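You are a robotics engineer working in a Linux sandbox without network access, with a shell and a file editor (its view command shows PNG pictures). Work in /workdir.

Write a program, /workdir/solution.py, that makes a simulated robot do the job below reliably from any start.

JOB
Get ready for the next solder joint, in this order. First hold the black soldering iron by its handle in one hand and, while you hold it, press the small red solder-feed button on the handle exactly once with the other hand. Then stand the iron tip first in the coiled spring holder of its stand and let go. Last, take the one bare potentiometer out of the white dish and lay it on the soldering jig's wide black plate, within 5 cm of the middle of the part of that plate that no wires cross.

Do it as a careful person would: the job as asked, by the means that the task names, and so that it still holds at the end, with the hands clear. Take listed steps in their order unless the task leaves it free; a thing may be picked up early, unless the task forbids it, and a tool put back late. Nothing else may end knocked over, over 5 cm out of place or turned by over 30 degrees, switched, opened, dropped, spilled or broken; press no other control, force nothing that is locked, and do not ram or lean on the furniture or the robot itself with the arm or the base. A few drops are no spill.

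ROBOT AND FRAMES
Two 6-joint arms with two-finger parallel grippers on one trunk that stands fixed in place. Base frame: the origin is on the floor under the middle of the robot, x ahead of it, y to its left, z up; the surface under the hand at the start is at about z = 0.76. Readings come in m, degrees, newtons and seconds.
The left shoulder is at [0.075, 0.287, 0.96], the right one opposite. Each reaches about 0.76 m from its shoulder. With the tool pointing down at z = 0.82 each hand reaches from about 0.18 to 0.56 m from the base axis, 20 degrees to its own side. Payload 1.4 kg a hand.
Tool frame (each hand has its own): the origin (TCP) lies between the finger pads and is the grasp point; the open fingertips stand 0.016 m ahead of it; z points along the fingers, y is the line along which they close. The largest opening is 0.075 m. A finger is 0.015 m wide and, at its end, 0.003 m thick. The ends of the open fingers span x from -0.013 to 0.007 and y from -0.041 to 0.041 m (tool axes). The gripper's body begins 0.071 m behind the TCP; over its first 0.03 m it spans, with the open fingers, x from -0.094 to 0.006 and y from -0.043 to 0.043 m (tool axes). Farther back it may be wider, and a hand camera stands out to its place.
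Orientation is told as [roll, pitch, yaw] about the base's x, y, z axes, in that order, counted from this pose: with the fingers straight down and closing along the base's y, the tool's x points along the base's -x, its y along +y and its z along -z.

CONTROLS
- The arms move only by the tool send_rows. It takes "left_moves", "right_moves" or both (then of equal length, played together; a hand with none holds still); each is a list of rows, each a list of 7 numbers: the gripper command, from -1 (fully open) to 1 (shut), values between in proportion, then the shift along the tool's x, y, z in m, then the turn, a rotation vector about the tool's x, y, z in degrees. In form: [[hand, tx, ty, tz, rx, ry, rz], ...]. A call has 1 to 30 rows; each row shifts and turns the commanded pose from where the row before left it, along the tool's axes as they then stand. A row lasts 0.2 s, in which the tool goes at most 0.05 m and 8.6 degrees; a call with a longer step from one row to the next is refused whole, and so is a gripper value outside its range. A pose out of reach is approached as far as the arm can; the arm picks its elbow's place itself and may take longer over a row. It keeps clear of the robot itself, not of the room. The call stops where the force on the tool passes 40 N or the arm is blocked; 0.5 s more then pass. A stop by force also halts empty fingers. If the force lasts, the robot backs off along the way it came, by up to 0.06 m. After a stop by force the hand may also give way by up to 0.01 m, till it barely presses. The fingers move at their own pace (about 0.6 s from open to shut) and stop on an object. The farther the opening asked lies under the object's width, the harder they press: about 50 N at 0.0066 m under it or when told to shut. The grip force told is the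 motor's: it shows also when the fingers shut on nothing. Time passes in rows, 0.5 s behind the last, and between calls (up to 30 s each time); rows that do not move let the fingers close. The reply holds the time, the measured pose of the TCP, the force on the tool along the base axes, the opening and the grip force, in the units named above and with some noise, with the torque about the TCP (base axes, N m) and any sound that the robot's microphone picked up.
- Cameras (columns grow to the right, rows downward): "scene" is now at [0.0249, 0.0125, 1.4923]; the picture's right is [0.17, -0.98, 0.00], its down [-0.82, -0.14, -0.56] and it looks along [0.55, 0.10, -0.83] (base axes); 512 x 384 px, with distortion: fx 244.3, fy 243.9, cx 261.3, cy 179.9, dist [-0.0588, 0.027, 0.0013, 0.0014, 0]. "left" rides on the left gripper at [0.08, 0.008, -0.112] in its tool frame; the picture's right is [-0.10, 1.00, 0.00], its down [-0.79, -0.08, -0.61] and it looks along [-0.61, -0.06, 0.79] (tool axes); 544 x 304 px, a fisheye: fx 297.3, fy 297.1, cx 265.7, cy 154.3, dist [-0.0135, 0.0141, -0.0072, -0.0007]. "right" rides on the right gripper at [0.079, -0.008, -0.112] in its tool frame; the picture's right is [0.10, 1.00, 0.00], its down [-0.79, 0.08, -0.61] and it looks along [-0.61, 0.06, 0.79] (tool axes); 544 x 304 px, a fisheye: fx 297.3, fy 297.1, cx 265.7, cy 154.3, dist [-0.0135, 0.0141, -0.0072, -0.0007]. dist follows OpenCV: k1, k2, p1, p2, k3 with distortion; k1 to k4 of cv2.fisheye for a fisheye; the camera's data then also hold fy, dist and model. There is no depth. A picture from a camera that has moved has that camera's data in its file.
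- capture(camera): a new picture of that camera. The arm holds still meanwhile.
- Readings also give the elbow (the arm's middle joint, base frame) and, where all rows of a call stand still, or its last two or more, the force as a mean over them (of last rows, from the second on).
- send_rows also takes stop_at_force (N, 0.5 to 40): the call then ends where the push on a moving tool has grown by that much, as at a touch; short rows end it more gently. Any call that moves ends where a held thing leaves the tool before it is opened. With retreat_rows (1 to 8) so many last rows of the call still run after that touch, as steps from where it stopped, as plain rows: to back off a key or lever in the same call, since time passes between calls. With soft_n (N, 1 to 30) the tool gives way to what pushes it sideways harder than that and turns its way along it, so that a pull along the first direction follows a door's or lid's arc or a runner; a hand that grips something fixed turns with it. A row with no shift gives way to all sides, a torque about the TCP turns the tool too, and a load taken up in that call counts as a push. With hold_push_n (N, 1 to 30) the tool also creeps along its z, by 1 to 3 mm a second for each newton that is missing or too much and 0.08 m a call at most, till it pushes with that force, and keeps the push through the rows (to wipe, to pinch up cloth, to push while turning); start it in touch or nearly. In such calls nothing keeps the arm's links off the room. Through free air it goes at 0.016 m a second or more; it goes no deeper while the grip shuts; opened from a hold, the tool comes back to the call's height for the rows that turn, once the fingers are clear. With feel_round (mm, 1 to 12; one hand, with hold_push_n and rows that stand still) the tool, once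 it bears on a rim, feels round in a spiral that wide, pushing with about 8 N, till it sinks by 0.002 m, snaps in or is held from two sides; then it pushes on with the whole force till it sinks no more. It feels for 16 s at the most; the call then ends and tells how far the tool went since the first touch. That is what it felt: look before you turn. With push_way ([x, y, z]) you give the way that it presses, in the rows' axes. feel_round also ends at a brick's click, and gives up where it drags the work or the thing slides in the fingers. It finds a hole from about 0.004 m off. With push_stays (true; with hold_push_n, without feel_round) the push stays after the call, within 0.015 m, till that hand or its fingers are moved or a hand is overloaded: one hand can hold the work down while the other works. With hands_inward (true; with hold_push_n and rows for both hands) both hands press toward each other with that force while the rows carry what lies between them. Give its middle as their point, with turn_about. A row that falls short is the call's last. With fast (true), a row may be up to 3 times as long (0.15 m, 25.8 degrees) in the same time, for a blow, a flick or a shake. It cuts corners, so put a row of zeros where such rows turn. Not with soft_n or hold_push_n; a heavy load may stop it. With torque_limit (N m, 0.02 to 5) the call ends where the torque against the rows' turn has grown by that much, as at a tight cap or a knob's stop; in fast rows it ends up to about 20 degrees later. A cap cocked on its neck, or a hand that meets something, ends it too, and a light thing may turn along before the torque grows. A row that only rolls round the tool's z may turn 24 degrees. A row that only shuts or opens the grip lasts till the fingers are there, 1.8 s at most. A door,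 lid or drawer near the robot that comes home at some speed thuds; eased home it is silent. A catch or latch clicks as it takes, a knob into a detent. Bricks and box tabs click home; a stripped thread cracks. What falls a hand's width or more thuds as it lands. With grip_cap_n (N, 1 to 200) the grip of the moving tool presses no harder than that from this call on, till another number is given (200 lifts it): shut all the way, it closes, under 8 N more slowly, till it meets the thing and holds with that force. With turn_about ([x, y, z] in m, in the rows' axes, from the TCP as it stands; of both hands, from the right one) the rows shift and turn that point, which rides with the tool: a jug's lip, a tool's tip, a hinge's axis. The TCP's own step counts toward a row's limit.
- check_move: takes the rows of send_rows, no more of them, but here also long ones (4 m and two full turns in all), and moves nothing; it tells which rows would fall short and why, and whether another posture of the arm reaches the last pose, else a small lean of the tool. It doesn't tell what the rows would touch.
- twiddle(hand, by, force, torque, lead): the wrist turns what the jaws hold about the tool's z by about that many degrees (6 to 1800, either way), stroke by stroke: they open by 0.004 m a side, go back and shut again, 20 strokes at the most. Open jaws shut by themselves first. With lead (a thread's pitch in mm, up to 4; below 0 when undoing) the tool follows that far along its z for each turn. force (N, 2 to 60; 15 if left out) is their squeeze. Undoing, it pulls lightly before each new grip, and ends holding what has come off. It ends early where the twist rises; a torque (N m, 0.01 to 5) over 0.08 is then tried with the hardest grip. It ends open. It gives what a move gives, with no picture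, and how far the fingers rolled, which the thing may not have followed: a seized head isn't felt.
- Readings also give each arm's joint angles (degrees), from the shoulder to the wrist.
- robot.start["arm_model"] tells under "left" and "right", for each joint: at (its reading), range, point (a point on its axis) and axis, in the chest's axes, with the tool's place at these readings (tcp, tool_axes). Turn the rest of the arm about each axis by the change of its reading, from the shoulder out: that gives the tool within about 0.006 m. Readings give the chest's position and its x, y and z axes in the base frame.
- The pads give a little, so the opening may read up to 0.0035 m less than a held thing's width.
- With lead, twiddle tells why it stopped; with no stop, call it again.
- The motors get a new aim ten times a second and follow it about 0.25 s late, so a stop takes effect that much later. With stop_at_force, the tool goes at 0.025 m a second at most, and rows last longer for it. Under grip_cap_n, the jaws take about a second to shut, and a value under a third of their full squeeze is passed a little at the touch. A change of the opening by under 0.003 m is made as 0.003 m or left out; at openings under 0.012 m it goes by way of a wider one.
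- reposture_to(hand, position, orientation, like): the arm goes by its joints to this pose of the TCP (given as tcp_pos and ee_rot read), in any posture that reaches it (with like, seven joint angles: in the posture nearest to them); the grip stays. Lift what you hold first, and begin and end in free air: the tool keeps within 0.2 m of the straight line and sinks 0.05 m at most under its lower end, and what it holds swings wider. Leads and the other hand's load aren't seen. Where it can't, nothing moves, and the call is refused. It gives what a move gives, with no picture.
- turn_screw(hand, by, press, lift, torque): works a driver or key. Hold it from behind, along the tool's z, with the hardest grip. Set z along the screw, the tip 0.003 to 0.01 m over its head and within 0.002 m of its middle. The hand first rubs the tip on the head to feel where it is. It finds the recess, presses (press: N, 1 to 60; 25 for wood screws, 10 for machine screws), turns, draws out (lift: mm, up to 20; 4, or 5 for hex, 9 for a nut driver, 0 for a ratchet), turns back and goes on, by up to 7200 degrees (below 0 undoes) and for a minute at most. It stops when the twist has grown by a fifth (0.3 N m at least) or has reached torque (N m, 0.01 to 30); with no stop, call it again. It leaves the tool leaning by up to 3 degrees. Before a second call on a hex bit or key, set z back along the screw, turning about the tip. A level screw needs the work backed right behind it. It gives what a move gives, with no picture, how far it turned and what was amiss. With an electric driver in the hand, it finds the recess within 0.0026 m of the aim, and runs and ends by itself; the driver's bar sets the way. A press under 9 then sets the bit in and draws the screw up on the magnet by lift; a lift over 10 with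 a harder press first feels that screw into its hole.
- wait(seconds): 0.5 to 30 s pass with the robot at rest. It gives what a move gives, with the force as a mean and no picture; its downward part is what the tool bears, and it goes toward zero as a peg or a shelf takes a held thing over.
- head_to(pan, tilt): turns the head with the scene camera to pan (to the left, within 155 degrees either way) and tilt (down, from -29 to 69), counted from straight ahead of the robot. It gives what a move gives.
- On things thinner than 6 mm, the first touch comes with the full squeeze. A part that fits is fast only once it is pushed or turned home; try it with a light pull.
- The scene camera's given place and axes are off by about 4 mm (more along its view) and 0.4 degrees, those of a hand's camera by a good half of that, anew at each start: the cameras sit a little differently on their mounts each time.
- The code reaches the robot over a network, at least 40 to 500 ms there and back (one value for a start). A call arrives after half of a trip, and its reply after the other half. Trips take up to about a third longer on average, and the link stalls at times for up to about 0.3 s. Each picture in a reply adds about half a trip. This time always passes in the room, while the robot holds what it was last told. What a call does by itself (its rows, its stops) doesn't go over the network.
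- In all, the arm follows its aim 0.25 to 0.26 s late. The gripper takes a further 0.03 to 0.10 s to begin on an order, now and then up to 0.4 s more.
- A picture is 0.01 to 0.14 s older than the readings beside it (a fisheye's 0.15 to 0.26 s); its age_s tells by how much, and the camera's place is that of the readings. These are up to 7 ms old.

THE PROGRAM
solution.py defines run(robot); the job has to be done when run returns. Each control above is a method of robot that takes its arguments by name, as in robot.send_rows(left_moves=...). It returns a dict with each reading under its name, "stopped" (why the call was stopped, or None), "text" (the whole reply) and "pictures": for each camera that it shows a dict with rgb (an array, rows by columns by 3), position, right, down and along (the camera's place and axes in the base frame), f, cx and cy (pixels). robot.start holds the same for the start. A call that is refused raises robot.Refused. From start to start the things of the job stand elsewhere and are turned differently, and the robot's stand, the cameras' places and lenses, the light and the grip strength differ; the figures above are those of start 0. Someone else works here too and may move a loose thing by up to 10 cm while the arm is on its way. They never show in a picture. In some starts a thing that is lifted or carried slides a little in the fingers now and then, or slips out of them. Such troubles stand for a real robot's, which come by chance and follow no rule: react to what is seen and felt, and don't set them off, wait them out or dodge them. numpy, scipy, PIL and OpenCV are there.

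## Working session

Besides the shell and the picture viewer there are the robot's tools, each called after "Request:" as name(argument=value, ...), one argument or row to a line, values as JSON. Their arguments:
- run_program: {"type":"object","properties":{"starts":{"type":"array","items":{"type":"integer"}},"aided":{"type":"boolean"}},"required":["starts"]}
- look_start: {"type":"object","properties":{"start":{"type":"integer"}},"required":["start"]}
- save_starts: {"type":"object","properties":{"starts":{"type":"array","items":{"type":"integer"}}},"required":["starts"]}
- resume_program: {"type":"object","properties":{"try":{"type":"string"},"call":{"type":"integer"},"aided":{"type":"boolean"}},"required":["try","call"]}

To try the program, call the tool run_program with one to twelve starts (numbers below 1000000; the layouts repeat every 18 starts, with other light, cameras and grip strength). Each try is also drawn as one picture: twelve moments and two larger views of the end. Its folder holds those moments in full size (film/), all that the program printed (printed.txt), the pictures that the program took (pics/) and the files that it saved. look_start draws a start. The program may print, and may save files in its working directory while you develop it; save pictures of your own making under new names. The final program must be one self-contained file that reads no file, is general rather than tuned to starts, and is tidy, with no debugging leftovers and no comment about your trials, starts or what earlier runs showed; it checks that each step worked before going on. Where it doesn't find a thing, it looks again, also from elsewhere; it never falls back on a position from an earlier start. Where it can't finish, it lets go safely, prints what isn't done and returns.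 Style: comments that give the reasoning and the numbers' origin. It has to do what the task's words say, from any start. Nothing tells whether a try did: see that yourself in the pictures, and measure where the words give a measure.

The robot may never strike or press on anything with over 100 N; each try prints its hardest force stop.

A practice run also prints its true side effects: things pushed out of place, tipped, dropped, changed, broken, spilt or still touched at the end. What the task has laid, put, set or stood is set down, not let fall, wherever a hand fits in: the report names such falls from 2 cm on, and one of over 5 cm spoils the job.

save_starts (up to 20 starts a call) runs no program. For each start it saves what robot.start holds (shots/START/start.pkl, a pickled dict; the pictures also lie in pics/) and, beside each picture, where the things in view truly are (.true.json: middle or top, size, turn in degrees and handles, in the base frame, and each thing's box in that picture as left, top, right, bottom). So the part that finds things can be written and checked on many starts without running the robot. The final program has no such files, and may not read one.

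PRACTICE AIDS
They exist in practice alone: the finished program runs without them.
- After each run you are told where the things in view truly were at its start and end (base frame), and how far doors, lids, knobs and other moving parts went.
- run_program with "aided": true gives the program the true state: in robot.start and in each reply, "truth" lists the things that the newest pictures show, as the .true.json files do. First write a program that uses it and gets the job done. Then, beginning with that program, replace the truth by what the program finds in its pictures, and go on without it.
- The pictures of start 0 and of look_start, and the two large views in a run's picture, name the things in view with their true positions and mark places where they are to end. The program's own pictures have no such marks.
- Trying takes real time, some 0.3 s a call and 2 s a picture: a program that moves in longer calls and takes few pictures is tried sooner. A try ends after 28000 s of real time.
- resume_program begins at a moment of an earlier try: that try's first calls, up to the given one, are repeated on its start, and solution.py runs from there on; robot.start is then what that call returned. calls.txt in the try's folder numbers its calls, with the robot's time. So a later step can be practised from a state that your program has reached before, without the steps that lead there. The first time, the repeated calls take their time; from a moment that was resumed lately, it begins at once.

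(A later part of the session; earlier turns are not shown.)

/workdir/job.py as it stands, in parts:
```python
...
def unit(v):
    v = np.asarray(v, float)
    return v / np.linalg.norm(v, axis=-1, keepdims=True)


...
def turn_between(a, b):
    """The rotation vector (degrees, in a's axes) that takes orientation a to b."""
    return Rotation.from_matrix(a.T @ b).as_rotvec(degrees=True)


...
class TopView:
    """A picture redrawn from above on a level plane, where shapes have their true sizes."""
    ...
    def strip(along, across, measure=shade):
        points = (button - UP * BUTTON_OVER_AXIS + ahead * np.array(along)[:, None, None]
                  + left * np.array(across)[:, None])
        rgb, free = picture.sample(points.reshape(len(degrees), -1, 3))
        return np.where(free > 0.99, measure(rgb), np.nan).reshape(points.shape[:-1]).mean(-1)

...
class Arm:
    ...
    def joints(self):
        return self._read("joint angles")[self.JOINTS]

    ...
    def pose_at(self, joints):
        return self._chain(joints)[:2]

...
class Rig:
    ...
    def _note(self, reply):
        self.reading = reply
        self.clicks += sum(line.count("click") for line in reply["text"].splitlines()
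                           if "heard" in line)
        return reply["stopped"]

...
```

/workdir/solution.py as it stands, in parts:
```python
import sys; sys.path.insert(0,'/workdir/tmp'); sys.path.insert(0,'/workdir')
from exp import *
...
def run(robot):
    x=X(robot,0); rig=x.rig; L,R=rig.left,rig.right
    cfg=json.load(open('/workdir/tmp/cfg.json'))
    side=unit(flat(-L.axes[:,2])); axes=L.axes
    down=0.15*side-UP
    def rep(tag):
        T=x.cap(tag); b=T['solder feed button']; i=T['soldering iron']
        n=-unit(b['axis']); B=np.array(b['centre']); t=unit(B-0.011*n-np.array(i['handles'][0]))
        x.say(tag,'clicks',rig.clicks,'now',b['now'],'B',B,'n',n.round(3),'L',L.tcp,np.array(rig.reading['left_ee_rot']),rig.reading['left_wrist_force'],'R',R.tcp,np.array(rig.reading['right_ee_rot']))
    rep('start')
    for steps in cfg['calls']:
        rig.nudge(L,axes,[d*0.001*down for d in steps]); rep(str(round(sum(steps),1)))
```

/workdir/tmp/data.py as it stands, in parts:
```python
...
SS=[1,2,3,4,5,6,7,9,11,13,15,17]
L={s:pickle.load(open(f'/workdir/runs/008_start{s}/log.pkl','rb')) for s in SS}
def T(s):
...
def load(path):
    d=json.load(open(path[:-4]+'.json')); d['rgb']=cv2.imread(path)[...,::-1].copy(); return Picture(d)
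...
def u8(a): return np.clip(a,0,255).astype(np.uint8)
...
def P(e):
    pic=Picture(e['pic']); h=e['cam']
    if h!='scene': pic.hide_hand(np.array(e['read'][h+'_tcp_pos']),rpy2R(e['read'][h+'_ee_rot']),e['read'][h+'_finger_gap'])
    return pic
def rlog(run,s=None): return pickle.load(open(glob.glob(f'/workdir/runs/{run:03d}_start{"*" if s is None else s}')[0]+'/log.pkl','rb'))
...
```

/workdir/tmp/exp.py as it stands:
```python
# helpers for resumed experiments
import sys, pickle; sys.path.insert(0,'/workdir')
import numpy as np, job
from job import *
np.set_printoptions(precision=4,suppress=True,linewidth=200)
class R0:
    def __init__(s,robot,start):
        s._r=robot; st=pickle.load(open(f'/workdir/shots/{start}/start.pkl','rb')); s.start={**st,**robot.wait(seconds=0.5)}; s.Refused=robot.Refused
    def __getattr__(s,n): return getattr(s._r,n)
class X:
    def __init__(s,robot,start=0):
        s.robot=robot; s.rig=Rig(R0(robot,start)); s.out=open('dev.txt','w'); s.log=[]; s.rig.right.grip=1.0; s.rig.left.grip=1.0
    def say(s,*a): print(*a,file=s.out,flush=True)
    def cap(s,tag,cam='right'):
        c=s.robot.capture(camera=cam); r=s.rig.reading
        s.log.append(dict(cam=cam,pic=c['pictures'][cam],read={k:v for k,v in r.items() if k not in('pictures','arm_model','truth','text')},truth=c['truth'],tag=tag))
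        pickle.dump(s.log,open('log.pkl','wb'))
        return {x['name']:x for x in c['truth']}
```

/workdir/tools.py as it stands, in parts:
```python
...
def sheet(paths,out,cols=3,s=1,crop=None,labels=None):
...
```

Request:
resume_program(
  try="022_start44",
  call=64,
  aided=true,
)

```text
start 44: the program ran to its end; ended at 107 s after 42 calls; force stops 0; side effects: iron is still touched; feed key is still touched; picture: runs/023_start44/film.png
truly, at the start (base frame, m): soldering iron middle [0.365, -0.299, 0.771], turned 96.0 degrees; solder feed button middle [0.369, -0.298, 0.782], slid to -0.0 (shut 0.0, open 0.002); spring holder top [0.564, -0.216, 0.777], turned -90.0 degrees; jig-held potentiometer middle [0.52, 0.186, 0.773], turned -90.0 degrees; black jig plate top [0.38, -0.005, 0.779], turned -95.0 degrees; short paper sheet middle [0.387, -0.258, 0.76], its own corners [[0.311, -0.176, 0.76], [0.297, -0.316, 0.76], [0.461, -0.334, 0.76], [0.479, -0.206, 0.76]], 100% lying open; pen cap middle [0.457, -0.252, 0.763], turned 94.0 degrees; packing tape roll middle [0.513, -0.324, 0.797], turned -90.0 degrees; jig-held potentiometer middle [0.345, -0.052, 0.772], turned -95.0 degrees; potentiometer shaft middle [0.344, -0.065, 0.77], turned to 150.0 degrees (shut 0.0, open 300.0); jig-held potentiometer middle [0.361, -0.054, 0.772], turned -95.0 degrees; lead plug middle [0.377, 0.056, 0.763], turned to -0.2 degrees (shut 0.0, open 100.0); potentiometer shaft middle [0.36, -0.066, 0.77], turned to 150.0 degrees (shut 0.0, open 300.0); jig-held potentiometer middle [0.376, -0.055, 0.772], turned -95.0 degrees; potentiometer shaft middle [0.375, -0.067, 0.77], turned to 150.0 degrees (shut 0.0, open 300.0); jig-held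 potentiometer middle [0.392, -0.056, 0.772], turned -95.0 degrees
truly, at the end (base frame, m): soldering iron middle [0.379, -0.304, 0.872], turned 71.0 degrees; solder feed button middle [0.383, -0.304, 0.883], slid to 0.0016 (shut 0.0, open 0.002); spring holder top [0.564, -0.216, 0.777], turned -90.0 degrees; black jig plate top [0.38, -0.005, 0.779], turned -95.0 degrees; short paper sheet middle [0.387, -0.258, 0.76], its own corners [[0.311, -0.176, 0.76], [0.297, -0.316, 0.76], [0.461, -0.334, 0.76], [0.479, -0.206, 0.76]], 100% lying open; pen cap middle [0.457, -0.252, 0.763], turned 94.0 degrees; packing tape roll middle [0.513, -0.324, 0.797], turned -90.0 degrees; circuit board middle [0.517, -0.314, 0.761], turned -97.0 degrees; lower paper sheet middle [0.428, -0.145, 0.76], its own corners [[0.326, -0.038, 0.76], [0.305, -0.228, 0.761], [0.53, -0.254, 0.76], [0.55, -0.061, 0.76]], 100% lying open; tip sponge middle [0.536, -0.167, 0.769]; iron stand middle [0.563, -0.195, 0.804], turned -132.0 degrees; potentiometer shaft middle [0.406, -0.07, 0.77], turned to 150.0 degrees (shut 0.0, open 300.0); potentiometer shaft middle [0.391, -0.069, 0.77], turned to 150.0 degrees (shut 0.0, open 300.0); potentiometer shaft middle [0.422, -0.071, 0.77], turned to 150.0 degrees (shut 0.0, open 300.0); potentiometer shaft middle [0.375, -0.067, 0.77], turned to 150.0 degrees (shut 0.0, open 300.0); potentiometer shaft middle [0.437, -0.073, 0.77], turned to 150.0 degrees (shut 0.0, open 300.0)
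truly, parts that move: solder feed button slides from 0 (shut) to 2 (open) mm: -0 at the start, -0 to 2 on the way, 1.6 at the end; potentiometer shaft turns from 0 (shut) to 300 (open) degrees: 150 at the start, 150 to 150 on the way, 150 at the end; lead plug turns from 0 (shut) to 100 (open) degrees: -0.2 at the start, -0.2 to -0.2 on the way, -0.2 at the end; potentiometer shaft turns from 0 (shut) to 300 (open) degrees: 150 at the start, 150 to 150 on the way, 150 at the end; potentiometer shaft turns from 0 (shut) to 300 (open) degrees: 150 at the start, 150 to 150 on the way, 150 at the end; lead plug turns from 0 (shut) to 100 (open) degrees: -0 at the start, -0 to -0 on the way, -0 at the end; lead plug turns from 0 (shut) to 100 (open) degrees: -0 at the start, -0 to -0 on the way, -0 at the end; lead plug turns from 0 (shut) to 100 (open) degrees: -0 at the start, -0 to -0 on the way, -0 at the end
```

```bash
cd /workdir; cat runs/023*/dev.txt
```

```text
start clicks 0 now -0.0 B [ 0.383 -0.302  0.887] n [-0.03  0.01  1.  ] L [ 0.3956 -0.3034  0.9112] [  72.7    0.1 -131.8] [-1.1, 2.5, 2.1] R [ 0.3703 -0.3365  0.8808] [   0.    22.3 -109.5]
14 clicks 0 now -0.0 B [ 0.383 -0.302  0.887] n [-0.03  0.01  1.  ] L [ 0.3954 -0.3031  0.9031] [  73.3   -0.2 -131.8] [0.1, -0.8, 2.2] R [ 0.3703 -0.3365  0.8809] [   0.    22.3 -109.5]
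4 clicks 0 now -0.0 B [ 0.383 -0.302  0.887] n [-0.03  0.01  1.  ] L [ 0.3947 -0.3023  0.8986] [  73.2   -0.1 -131.8] [-0.1, -1.6, 2.3] R [ 0.3703 -0.3365  0.8809] [   0.    22.3 -109.5]
4 clicks 0 now -0.0 B [ 0.383 -0.302  0.887] n [-0.03  0.01  1.  ] L [ 0.3942 -0.3015  0.894 ] [  73.2   -0.1 -131.9] [0.6, -0.3, 1.8] R [ 0.3702 -0.3365  0.8809] [   0.    22.3 -109.5]
4 clicks 0 now 0.0 B [ 0.383 -0.302  0.887] n [-0.03  0.01  1.  ] L [ 0.3948 -0.3014  0.8916] [  73.6   -0.4 -131.8] [1.8, -5.6, 1.0] R [ 0.3703 -0.3365  0.8809] [   0.1   22.3 -109.5]
4 clicks 0 now 0.0001 B [ 0.383 -0.302  0.887] n [-0.03  0.01  1.  ] L [ 0.3944 -0.3019  0.8913] [  74.    -0.5 -131.8] [1.1, -4.1, 1.4] R [ 0.3705 -0.3366  0.8808] [   0.1   22.3 -109.5]
4 clicks 0 now 0.0009 B [ 0.383 -0.303  0.886] n [-0.03  0.01  1.  ] L [ 0.3948 -0.3022  0.8899] [  74.4   -0.7 -131.8] [-1.7, 4.2, 3.9] R [ 0.3707 -0.3369  0.8807] [   0.2   22.2 -109.5]
4 clicks 0 now 0.0005 B [ 0.384 -0.303  0.886] n [-0.03  0.01  1.  ] L [ 0.3945 -0.3027  0.8902] [  75.    -1.  -131.7] [0.2, -1.1, 2.7] R [ 0.371  -0.3372  0.8805] [   0.3   22.2 -109.4]
4 clicks 1 now 0.0011 B [ 0.384 -0.303  0.885] n [-0.03  0.01  1.  ] L [ 0.3944 -0.3035  0.8891] [  75.5   -1.3 -131.8] [0.9, -1.1, 2.6] R [ 0.3711 -0.3375  0.8802] [   0.4   22.1 -109.4]
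4 clicks 1 now 0.0016 B [ 0.384 -0.303  0.885] n [-0.03  0.01  1.  ] L [ 0.3939 -0.3036  0.8883] [  75.9   -1.5 -131.8] [-0.4, -0.5, 3.7] R [ 0.371  -0.3376  0.8801] [   0.4   22.  -109.4]
4 clicks 1 now 0.0017 B [ 0.384 -0.304  0.884] n [-0.03   0.02   0.999] L [ 0.3941 -0.3041  0.8878] [  76.3   -1.6 -131.8] [-1.1, 0.2, 3.6] R [ 0.3709 -0.3379  0.8799] [   0.4   21.9 -109.4]
4 clicks 1 now 0.002 B [ 0.384 -0.304  0.883] n [-0.03   0.02   0.999] L [ 0.394  -0.3046  0.8863] [  76.8   -1.9 -131.9] [-0.1, 0.5, 4.1] R [ 0.3707 -0.3383  0.8789] [   0.4   21.7 -109.4]
-4 clicks 1 now 0.002 B [ 0.384 -0.304  0.883] n [-0.03   0.02   0.999] L [ 0.3945 -0.3044  0.8865] [  76.8   -1.8 -131.9] [-1.0, 0.0, 3.0] R [ 0.3706 -0.3383  0.8788] [   0.4   21.7 -109.4]
-4 clicks 1 now 0.002 B [ 0.384 -0.304  0.883] n [-0.03   0.02   0.999] L [ 0.3945 -0.3043  0.8866] [  76.8   -1.8 -131.9] [0.0, -1.9, 2.2] R [ 0.3706 -0.3383  0.8788] [   0.4   21.7 -109.4]
-4 clicks 1 now 0.002 B [ 0.383 -0.304  0.883] n [-0.03   0.02   0.999] L [ 0.3942 -0.3044  0.8866] [  76.8   -1.7 -131.9] [0.2, 0.9, 0.8] R [ 0.3704 -0.3383  0.8787] [   0.4   21.6 -109.4]
-4 clicks 1 now 0.002 B [ 0.383 -0.304  0.883] n [-0.03   0.02   0.999] L [ 0.3946 -0.3042  0.8868] [  76.6   -1.5 -131.9] [1.5, -3.4, 0.6] R [ 0.3704 -0.3383  0.8786] [   0.3   21.6 -109.4]
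-4 clicks 1 now 0.002 B [ 0.383 -0.304  0.882] n [-0.03   0.02   0.999] L [ 0.3941 -0.3043  0.8866] [  75.9   -1.1 -132. ] [-0.1, 0.5, 0.3] R [ 0.37   -0.3384  0.8784] [   0.3   21.5 -109.5]
-4 clicks 1 now 0.002 B [ 0.383 -0.304  0.882] n [-0.03   0.02   0.999] L [ 0.3943 -0.304   0.8867] [  75.5   -0.9 -132. ] [0.4, 0.5, -0.5] R [ 0.3697 -0.3383  0.8784] [   0.2   21.5 -109.5]
4 clicks 1 now 0.0019 B [ 0.383 -0.304  0.882] n [-0.03   0.02   0.999] L [ 0.3944 -0.3038  0.8864] [  75.4   -0.9 -132. ] [1.0, -2.8, 1.0] R [ 0.3697 -0.3383  0.8783] [   0.2   21.5 -109.5]
4 clicks 1 now 0.0018 B [ 0.383 -0.304  0.882] n [-0.03   0.02   0.999] L [ 0.3944 -0.3039  0.8866] [  75.5   -0.9 -132. ] [1.1, -6.5, 0.5] R [ 0.3697 -0.3383  0.8783] [   0.2   21.5 -109.5]
4 clicks 1 now 0.0016 B [ 0.383 -0.304  0.883] n [-0.03   0.02   0.999] L [ 0.3936 -0.3043  0.8866] [  75.6   -1.  -132. ] [0.4, -1.2, 2.1] R [ 0.3696 -0.3383  0.8783] [   0.2   21.5 -109.5]
```

```bash
cd /workdir
cat > tmp/exp_press.py <<'E'
import sys; sys.path.insert(0,'/workdir/tmp'); sys.path.insert(0,'/workdir')
from exp import *
import json,os
def run(robot):
    x=X(robot,0); rig=x.rig; L,R=rig.left,rig.right
    cfg=json.load(open('/workdir/tmp/cfg.json'))
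    def rep(tag):
        T=x.cap(tag); b=T['solder feed button']; i=T['soldering iron']
        n=-unit(b['axis']); B=np.array(b['centre']); t=unit(B-0.011*n-np.array(i['handles'][0]))
        x.say(tag,'clicks',rig.clicks,'now',b['now'],'B',B,'L',L.tcp,L.joints,'R',R.tcp,R.joints)
    rep('start')
    q=L.joints.copy(); e=np.eye(6)[3]
    rate=(L.pose_at(q+e)[0]-L.pose_at(q)[0]); x.say('rate',rate)
    for steps in cfg['calls']:
        rows=[]
        for d in steps:
            a=L.pose_at(q); q=q-e*d*0.001/rate[2]; b=L.pose_at(q)
            rows.append([float(v) for v in (1,*a[1].T@(b[0]-a[0]),*turn_between(a[1],b[1]))])
        rig._note(robot.send_rows(left_moves=rows)); rep(str(round(sum(steps),1)))
E
cp tmp/exp_press.py solution.py; python - <<'E'
import json
json.dump(dict(calls=[[2]*5]*2+[[2,2]]*13+[[-4,-4]]*6),open('/workdir/tmp/cfg.json','w'))
E
```

```text
(no output)
```

Request:
resume_program(
  try="022_start44",
  call=64,
  aided=true,
)

```text
start 44: the program ran to its end; ended at 109 s after 44 calls; force stops 0; side effects: iron is still touched; picture: runs/024_start44/film.png
truly, at the start (base frame, m): soldering iron middle [0.365, -0.299, 0.771], turned 96.0 degrees; solder feed button middle [0.369, -0.298, 0.782], slid to -0.0 (shut 0.0, open 0.002); spring holder top [0.564, -0.216, 0.777], turned -90.0 degrees; jig-held potentiometer middle [0.52, 0.186, 0.773], turned -90.0 degrees; black jig plate top [0.38, -0.005, 0.779], turned -95.0 degrees; short paper sheet middle [0.387, -0.258, 0.76], its own corners [[0.311, -0.176, 0.76], [0.297, -0.316, 0.76], [0.461, -0.334, 0.76], [0.479, -0.206, 0.76]], 100% lying open; pen cap middle [0.457, -0.252, 0.763], turned 94.0 degrees; packing tape roll middle [0.513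, -0.324, 0.797], turned -90.0 degrees; jig-held potentiometer middle [0.345, -0.052, 0.772], turned -95.0 degrees; potentiometer shaft middle [0.344, -0.065, 0.77], turned to 150.0 degrees (shut 0.0, open 300.0); jig-held potentiometer middle [0.361, -0.054, 0.772], turned -95.0 degrees; lead plug middle [0.377, 0.056, 0.763], turned to -0.2 degrees (shut 0.0, open 100.0); potentiometer shaft middle [0.36, -0.066, 0.77], turned to 150.0 degrees (shut 0.0, open 300.0); jig-held potentiometer middle [0.376, -0.055, 0.772], turned -95.0 degrees; potentiometer shaft middle [0.375, -0.067, 0.77], turned to 150.0 degrees (shut 0.0, open 300.0); jig-held potentiometer middle [0.392, -0.056, 0.772], turned -95.0 degrees
truly, at the end (base frame, m): soldering iron middle [0.375, -0.298, 0.871], turned 72.0 degrees; solder feed button middle [0.378, -0.299, 0.882], slid to -0.0 (shut 0.0, open 0.002); spring holder top [0.564, -0.216, 0.777], turned -90.0 degrees; black jig plate top [0.38, -0.005, 0.779], turned -95.0 degrees; short paper sheet middle [0.387, -0.258, 0.76], its own corners [[0.311, -0.176, 0.76], [0.297, -0.316, 0.76], [0.461, -0.334, 0.76], [0.479, -0.206, 0.76]], 100% lying open; pen cap middle [0.457, -0.252, 0.763], turned 94.0 degrees; packing tape roll middle [0.513, -0.324, 0.797], turned -90.0 degrees; circuit board middle [0.517, -0.314, 0.761], turned -97.0 degrees; lower paper sheet middle [0.428, -0.145, 0.76], its own corners [[0.326, -0.038, 0.76], [0.305, -0.228, 0.761], [0.53, -0.254, 0.76], [0.55, -0.061, 0.76]], 100% lying open; tip sponge middle [0.536, -0.167, 0.769]; iron stand middle [0.563, -0.195, 0.804], turned -132.0 degrees; potentiometer shaft middle [0.406, -0.07, 0.77], turned to 150.0 degrees (shut 0.0, open 300.0); potentiometer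 shaft middle [0.391, -0.069, 0.77], turned to 150.0 degrees (shut 0.0, open 300.0); potentiometer shaft middle [0.422, -0.071, 0.77], turned to 150.0 degrees (shut 0.0, open 300.0); potentiometer shaft middle [0.375, -0.067, 0.77], turned to 150.0 degrees (shut 0.0, open 300.0); potentiometer shaft middle [0.437, -0.073, 0.77], turned to 150.0 degrees (shut 0.0, open 300.0)
truly, parts that move: solder feed button slides from 0 (shut) to 2 (open) mm: -0 at the start, -0 to 2 on the way, -0 at the end; potentiometer shaft turns from 0 (shut) to 300 (open) degrees: 150 at the start, 150 to 150 on the way, 150 at the end; lead plug turns from 0 (shut) to 100 (open) degrees: -0.2 at the start, -0.2 to -0.2 on the way, -0.2 at the end; potentiometer shaft turns from 0 (shut) to 300 (open) degrees: 150 at the start, 150 to 150 on the way, 150 at the end; potentiometer shaft turns from 0 (shut) to 300 (open) degrees: 150 at the start, 150 to 150 on the way, 150 at the end; potentiometer shaft turns from 0 (shut) to 300 (open) degrees: 150 at the start, 150 to 150 on the way, 150 at the end; potentiometer shaft turns from 0 (shut) to 300 (open) degrees: 150 at the start, 150 to 150 on the way, 150 at the end; potentiometer shaft turns from 0 (shut) to 300 (open) degrees: 150 at the start, 150 to 150 on the way, 150 at the end
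```

```bash
cd /workdir; cat runs/024*/dev.txt
```

```text
start clicks 0 now -0.0 B [ 0.383 -0.302  0.887] L [ 0.3956 -0.3034  0.9112] [ 70.5  64.   60.8 -15.2 117.3 -80.9] R [ 0.3703 -0.3365  0.8808] [-26.   15.3 117.6  49.7  67.8  83. ]
rate [-0.0004  0.0013 -0.0033]
10 clicks 0 now -0.0 B [ 0.383 -0.302  0.887] L [ 0.3953 -0.3001  0.9041] [ 70.4  64.   60.9 -13.4 117.2 -81. ] R [ 0.3703 -0.3365  0.8809] [-26.   15.3 117.6  49.7  67.8  83. ]
10 clicks 0 now 0.0002 B [ 0.383 -0.302  0.887] L [ 0.3933 -0.2961  0.8939] [ 70.4  64.1  60.8 -10.2 117.2 -81. ] R [ 0.3702 -0.3364  0.8809] [-26.   15.3 117.6  49.7  67.8  83. ]
4 clicks 0 now 0.0003 B [ 0.383 -0.302  0.887] L [ 0.3937 -0.2959  0.8939] [ 70.4  64.   60.9 -10.2 117.1 -81.1] R [ 0.3702 -0.3365  0.8809] [-26.   15.3 117.7  49.7  67.8  83. ]
4 clicks 0 now 0.0009 B [ 0.383 -0.302  0.886] L [ 0.3936 -0.2957  0.8928] [ 70.4  64.1  60.9 -10.1 117.1 -81.3] R [ 0.37   -0.3364  0.8808] [-26.   15.3 117.7  49.7  67.8  83. ]
4 clicks 1 now 0.002 B [ 0.382 -0.302  0.885] L [ 0.3925 -0.2957  0.8919] [ 70.5  64.1  60.7  -9.3 117.1 -81.3] R [ 0.3693 -0.3363  0.8805] [-26.   15.3 117.7  49.9  67.9  83. ]
4 clicks 1 now 0.002 B [ 0.382 -0.302  0.885] L [ 0.3926 -0.2955  0.8915] [ 70.5  64.1  60.1  -8.  117.  -81.4] R [ 0.3691 -0.3363  0.8804] [-26.   15.3 117.7  49.9  67.9  83. ]
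4 clicks 1 now 0.002 B [ 0.382 -0.302  0.885] L [ 0.3924 -0.2953  0.8914] [ 70.5  64.1  60.   -7.6 117.  -81.5] R [ 0.369  -0.3362  0.8804] [-26.   15.3 117.7  49.9  67.9  83. ]
4 clicks 1 now 0.002 B [ 0.381 -0.302  0.884] L [ 0.3921 -0.2953  0.8912] [ 70.5  64.   59.9  -7.  116.9 -81.6] R [ 0.3685 -0.3361  0.8802] [-26.   15.3 117.7  50.   68.   83. ]
4 clicks 1 now 0.002 B [ 0.38  -0.301  0.884] L [ 0.391  -0.2947  0.8906] [ 70.5  64.   59.8  -6.3 116.9 -81.7] R [ 0.3677 -0.336   0.8801] [-26.   15.3 117.8  50.1  68.1  83. ]
4 clicks 1 now 0.002 B [ 0.38  -0.301  0.884] L [ 0.3906 -0.2941  0.8907] [ 70.5  63.8  59.5  -5.3 116.9 -81.7] R [ 0.3672 -0.3357  0.8799] [-25.9  15.3 117.8  50.2  68.2  83. ]
4 clicks 1 now 0.002 B [ 0.378 -0.299  0.881] L [ 0.3892 -0.2927  0.8884] [ 70.6  63.7  59.7  -4.2 116.8 -81.7] R [ 0.3657 -0.334   0.8769] [-25.7  15.2 118.5  49.7  68.3  83.1]
4 clicks 1 now 0.002 B [ 0.377 -0.299  0.881] L [ 0.388  -0.2922  0.8881] [ 70.7  63.5  59.7  -3.4 116.7 -81.8] R [ 0.3646 -0.334   0.8768] [-25.8  15.3 118.5  49.9  68.4  83.1]
4 clicks 1 now 0.002 B [ 0.376 -0.298  0.881] L [ 0.3875 -0.2917  0.8881] [ 70.7  63.4  59.5  -2.7 116.7 -81.8] R [ 0.3638 -0.3334  0.877 ] [-25.8  15.3 118.5  50.   68.4  83.1]
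4 clicks 1 now 0.002 B [ 0.375 -0.298  0.881] L [ 0.3866 -0.2907  0.888 ] [ 70.8  63.2  59.4  -1.7 116.7 -81.8] R [ 0.3631 -0.333   0.8768] [-25.7  15.3 118.6  50.3  68.4  83.1]
4 clicks 1 now 0.002 B [ 0.375 -0.297  0.88 ] L [ 0.3863 -0.2897  0.888 ] [ 70.8  63.1  59.3  -1.  116.7 -81.9] R [ 0.3626 -0.3324  0.8765] [-25.6  15.3 118.6  50.3  68.5  83.1]
-8 clicks 1 now 0.002 B [ 0.375 -0.297  0.88 ] L [ 0.3862 -0.2899  0.8878] [ 70.8  63.1  59.3  -1.  116.7 -81.8] R [ 0.3625 -0.3323  0.8764] [-25.6  15.3 118.6  50.3  68.5  83.1]
-8 clicks 1 now 0.002 B [ 0.375 -0.297  0.88 ] L [ 0.3863 -0.29    0.8879] [ 70.8  63.1  59.4  -1.4 116.7 -81.6] R [ 0.3626 -0.3324  0.8763] [-25.6  15.3 118.6  50.3  68.5  83.1]
-8 clicks 1 now 0.0014 B [ 0.376 -0.297  0.881] L [ 0.3869 -0.2907  0.8883] [ 70.7  63.1  59.7  -2.5 116.8 -81.3] R [ 0.3632 -0.3326  0.8763] [-25.6  15.3 118.6  50.1  68.5  83.1]
-8 clicks 1 now 0.0008 B [ 0.377 -0.298  0.881] L [ 0.3885 -0.2914  0.8886] [ 70.6  63.3  60.2  -4.3 116.9 -81.3] R [ 0.365  -0.3334  0.8763] [-25.6  15.2 118.6  49.6  68.5  83.1]
-8 clicks 1 now -0.0 B [ 0.378 -0.299  0.882] L [ 0.3911 -0.2911  0.8896] [ 70.5  63.3  60.4  -5.3 117.  -81. ] R [ 0.3657 -0.3339  0.8762] [-25.6  15.2 118.6  49.4  68.5  83.1]
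-8 clicks 1 now -0.0 B [ 0.378 -0.299  0.882] L [ 0.3923 -0.293   0.8923] [ 70.5  63.6  60.4  -7.2 117.3 -81. ] R [ 0.3661 -0.3342  0.8763] [-25.7  15.2 118.6  49.4  68.4  83.1]
```

```bash
cd /workdir/tmp; cat > t1.py <<'E'
from data import *
ims=[];tags=[]
for s in (39,41,43,50,52,44):
    M=rlog(22,s)
    idx=[i for i,e in enumerate(M) if e['tag']=='stands'][0]
    j=[i for i in range(idx) if M[i]['cam']=='left' and M[i]['tag']!='stands']
    m=[i for i,e in enumerate(M) if e['tag']=='measure'][-1]
    print(s,idx,m)
    for k in (m-1,idx):
        ims.append(M[k]['pic']['rgb'][:,130:420]); tags.append(f'{s} {k}')
sheet(ims,'/workdir/tmp/a.png',4,1.4,None,tags)
E
python t1.py
```

```text
39 41 39
41 29 27
43 41 39
50 44 42
52 40 38
44 33 31
```

View /workdir/tmp/a.png

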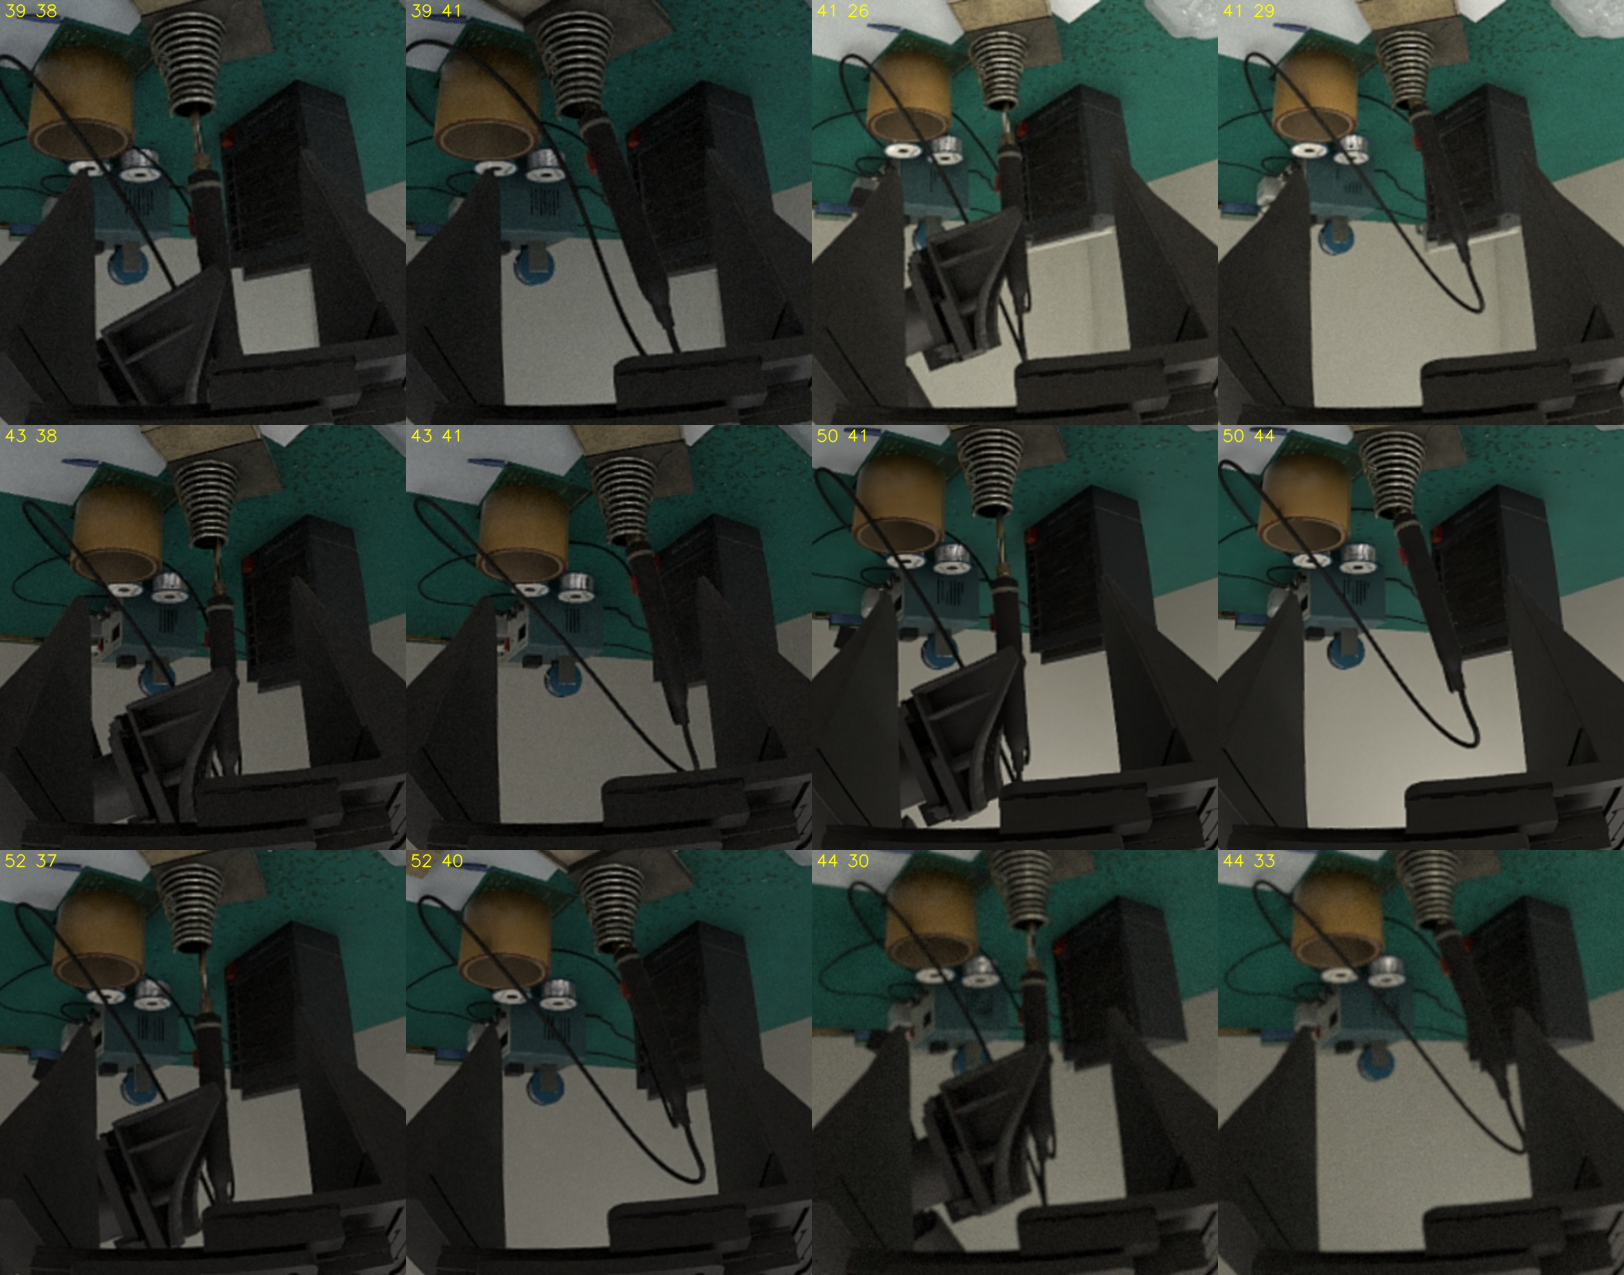

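```bash
cd /workdir; sed -n '/stands/,$p' runs/022_start36/dev.txt | cut -c1-220; cd tmp; cat > t1.py <<'E'
from data import *
M=rlog(22,36)
sc=[i for i,e in enumerate(M) if e['cam']=='scene']; print(sc,len(M))
a,b=M[sc[0]]['pic']['rgb'],M[sc[-1]]['pic']['rgb']
c=[x[110:290,80:300] for x in (a,b)]
sheet(c,'/workdir/tmp/a.png',2,4,None,['first','last'])
E
python t1.py
```

```text
[c146 p43 t172.3] stands -0.006171 -11.58 -0.07286 0.7877739
[c148 p44 t178.1] head pot [0.5279 0.2822 0.773 ]
[c152 p46 t186.0] plate share 0.03025 1.0
[c152 p46 t186.0] specks [([0.5233, 0.2856, 0.773], 0.59)]
[c156 p48 t189.8] specks [([0.5203, 0.2854, 0.773], 0.61)]
[c156 p48 t189.8] stage 0.045 43.7 [-3.3207  0.8172 -0.    ]
[c160 p50 t193.4] specks [([0.5214, 0.2886, 0.773], 0.64)]
[c160 p50 t193.4] stage 0.028 32.6 [-1.2994  3.1302 -0.    ]
[c164 p52 t197.3] specks [([0.5203, 0.2916, 0.773], 0.62)]
[c164 p52 t197.3] stage 0.014 12.2 [-0.6348  3.2728 -0.    ]
[c168 p54 t200.3] specks [([0.5201, 0.2927, 0.773], 0.63)]
[c168 p54 t200.3] stage 0.014 11.1 [ 0.5243  1.8971 -0.    ]
[c178 p54 t210.4] creep [9.6 8.7 7.4 7.1 6.1 4.8 2.2 1.5 1.4 1.2]
[c179 p54 t212.8] gap 0.0143
[c180 p54 t214.2] gap 0.0138
[c184 p55 t221.6] over plate [0.4002 0.0954 0.779 ] [0.4004 0.0962 0.817 ] 0.0138
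[c187 p57 t223.1] plate share 0.9879 0.6257089
[c207 p57 t241.9] creep [19.9 19.4 19.1 18.8 18.2 17.6 17.1 14.3 13.9 12.6 11.5  9.3  9.   6.4  4.7  3.4  2.   2.   1.7  1.5]
[c208 p57 t243.0]   *  ['heard: thud']
[c212 p58 t250.2] laid [0.4002 0.0954 0.779 ] [(array([0.4185, 0.0867, 0.787 ]), np.float32(0.65262294))]
[0, 1, 8, 27, 30, 35, 38, 41, 44, 55, 58] 59
```

View /workdir/tmp/a.png

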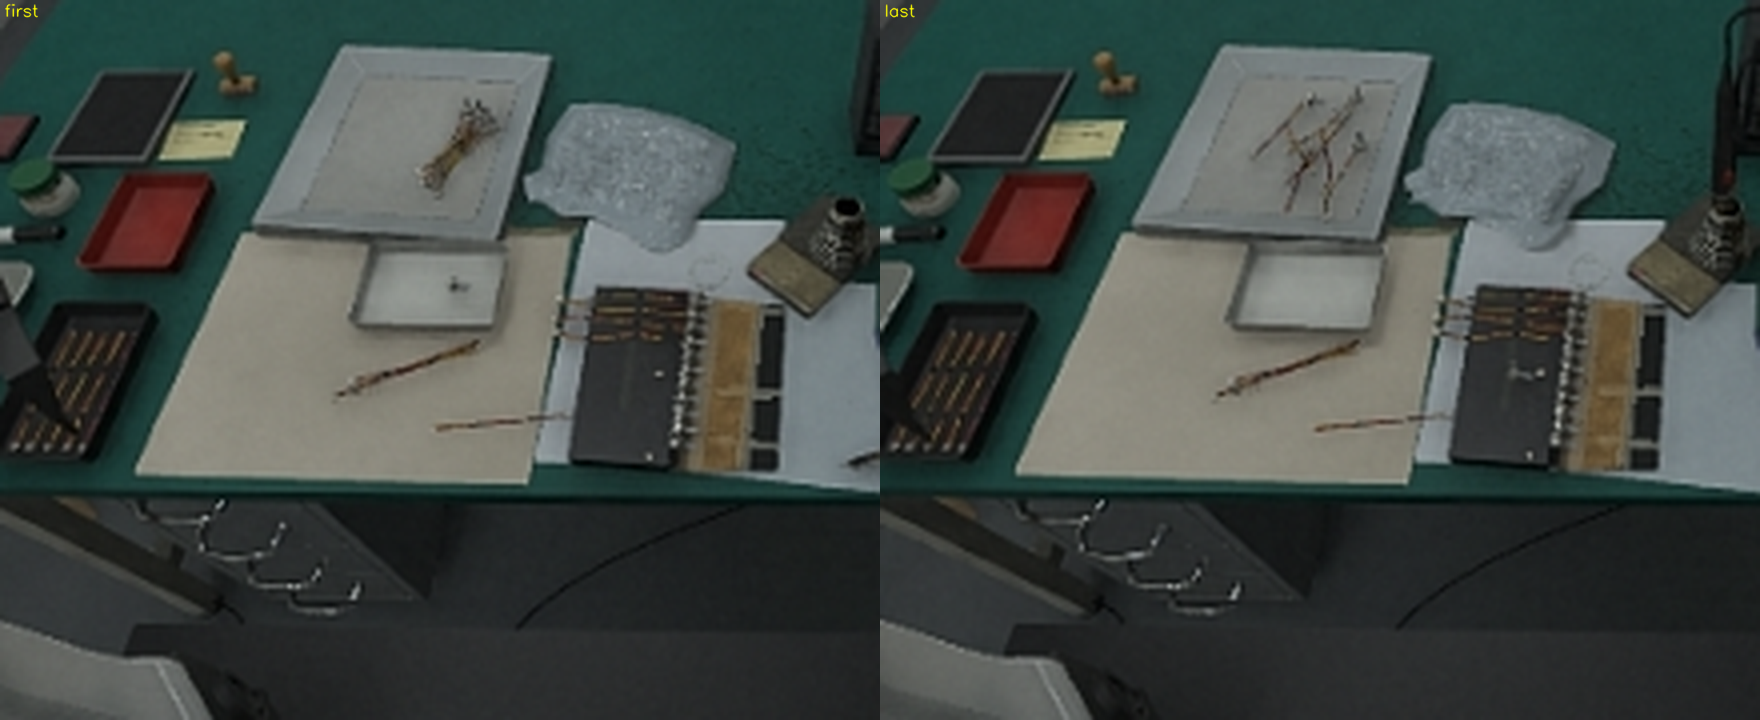

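```bash
cd /workdir/tmp; cat > t1.py <<'E'
from data import *
M=rlog(22,36)
ims=[M[44]['pic']['rgb'][100:290,80:400],M[55]['pic']['rgb'][100:290,80:400]]
ims=[cv2.resize(x,(544,304)) for x in ims]+[M[i]['pic']['rgb'] for i in (46,54,56,57)]
sheet(ims,'/workdir/tmp/a.png',3,1,None,['44','55','46','54','56','57'])
E
python t1.py; ls ../runs/022_start36/film; grep -c thud ../runs/0*/dev.txt | grep -v ':0'; grep thud ../runs/0*/dev.txt | cut -c1-200
```

```text
00_0s.png
01_12s.png
02_34s.png
03_52s.png
04_74s.png
05_96s.png
06_124s.png
07_133s.png
08_159s.png
09_188s.png
10_228s.png
11_251s.png
../runs/018_start32/dev.txt:1
../runs/022_start36/dev.txt:1
../runs/022_start38/dev.txt:1
../runs/018_start32/dev.txt:[c22 p7 t23.8]   * stopped in row 1 (right hand): the held thing left the tool; the commanded pose is now the measured one ['heard: thud']
../runs/022_start36/dev.txt:[c208 p57 t243.0]   *  ['heard: thud']
../runs/022_start38/dev.txt:[c34 p7 t42.3]   * stopped in row 4 (right hand): the held thing left the tool; the commanded pose is now the measured one ['heard: thud']
```

View /workdir/tmp/a.png

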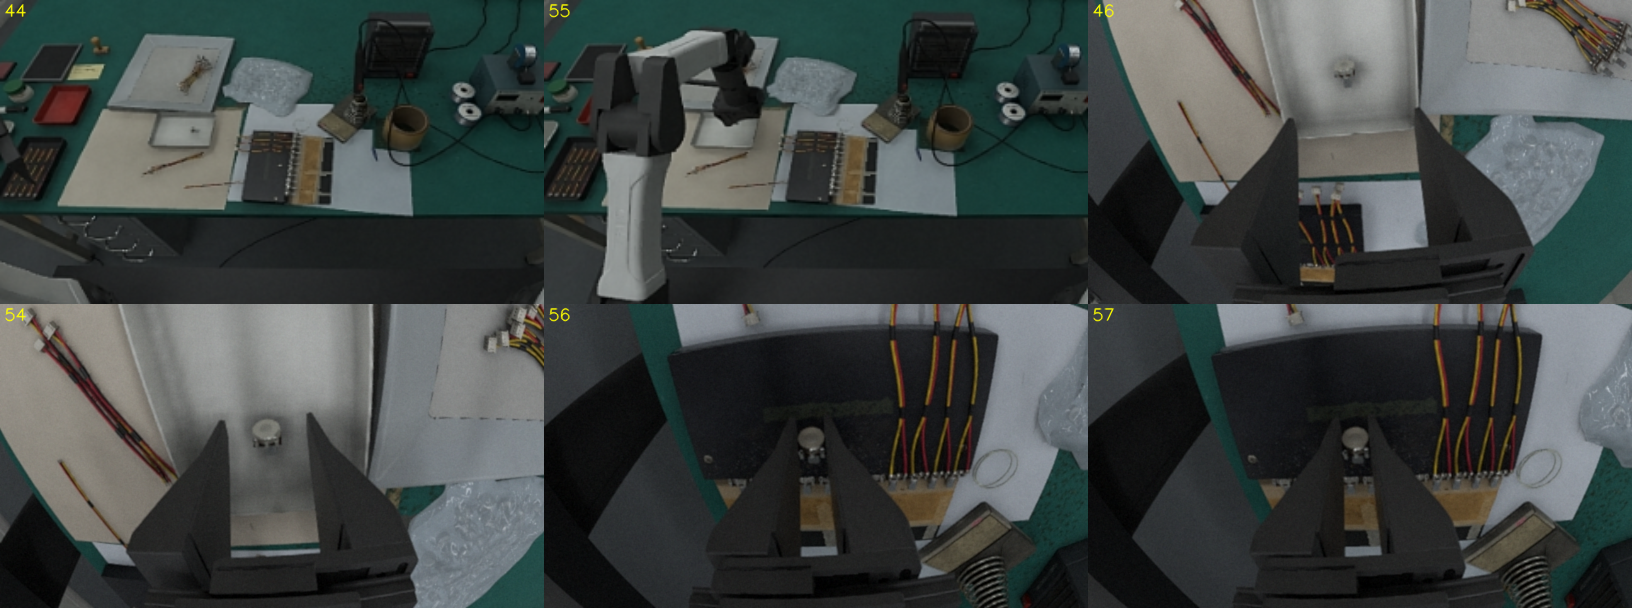

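```bash
cd /workdir/tmp; cat > t1.py <<'E'
from data import *
M=rlog(22,36)
f=lambda n: cv2.imread('/workdir/runs/022_start36/film/'+n)[...,::-1]
ims=[cv2.resize(M[55]['pic']['rgb'][110:290,100:330],None,fx=3,fy=3,interpolation=cv2.INTER_CUBIC)]+[cv2.resize(f(n)[115:302,157:397],(690,540),interpolation=cv2.INTER_CUBIC) for n in ('10_228s.png','11_251s.png')]
sheet(ims,'/workdir/tmp/a.png',3,0.85,None,['216','228','251'])
E
python t1.py
```

```text
(no output)
```

View /workdir/tmp/a.png

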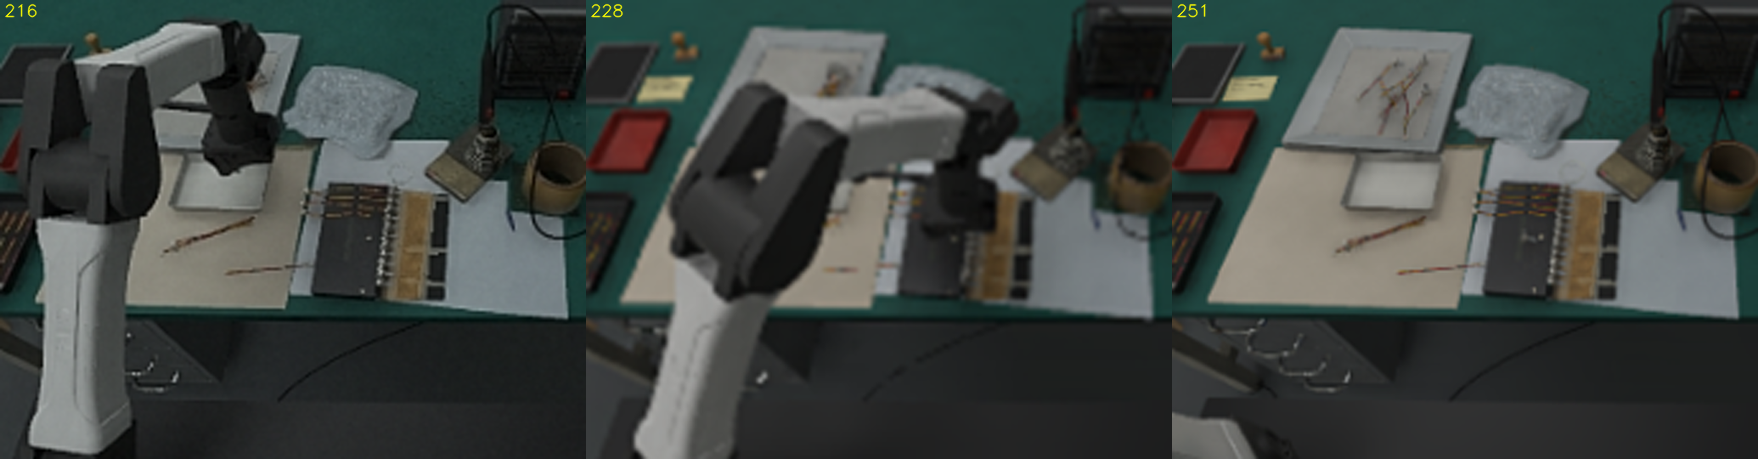

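```bash
cd /workdir/tmp; cat > t1.py <<'E'
from data import *
import glob,re
ims=[];tags=[]
for d in sorted(glob.glob('/workdir/runs/01[79]_*')+glob.glob('/workdir/runs/02[012]_*')):
    s=int(d.split('start')[1])
    try: M=pickle.load(open(d+'/log.pkl','rb'))
    except Exception as e: print(d,'nolog'); continue
    sc=[e for e in M if e['cam']=='scene']
    if not sc: continue
    p=P(sc[-1]); h=T(s)['hold']
    v=TopView(p,h+[0.13,0.40,0],0.11,0.77,0.0016)
    ims.append(u8(v.rgb[::-1,::-1]*1.3)); tags.append(d[-11:].replace('_start',' ').strip('/s'))
sheet(ims,'/workdir/tmp/a.png',11,1,None,tags)
E
python t1.py
```

```text
(no output)
```

View /workdir/tmp/a.png

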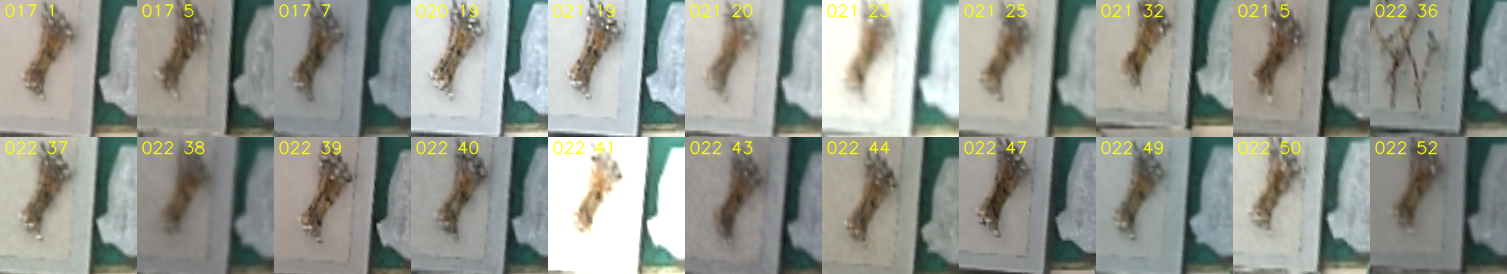

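```bash
cd /workdir/tmp; ls -d ../runs/01[89]* ../runs/02[01]* | tr '\n' ' '; cat > t1.py <<'E'
from data import *
import glob,re
ims=[];tags=[]
for d in sorted(glob.glob('/workdir/runs/01[89]_*')+glob.glob('/workdir/runs/02[01]_*')):
    f=sorted(glob.glob(d+'/film/*.png'))[-1]
    ims.append(cv2.imread(f)[90:230,130:330,::-1]); tags.append(d[-11:].replace('_start',' ').strip('/s'))
sheet(ims,'/workdir/tmp/a.png',8,1,None,tags)
E
python t1.py
```

```text
../runs/018_start19 ../runs/018_start20 ../runs/018_start22 ../runs/018_start23 ../runs/018_start24 ../runs/018_start25 ../runs/018_start26 ../runs/018_start29 ../runs/018_start31 ../runs/018_start32 ../runs/018_start35 ../runs/018_start5 ../runs/020_start19 ../runs/021_start19 ../runs/021_start20 ../runs/021_start23 ../runs/021_start25 ../runs/021_start32 ../runs/021_start5 
```

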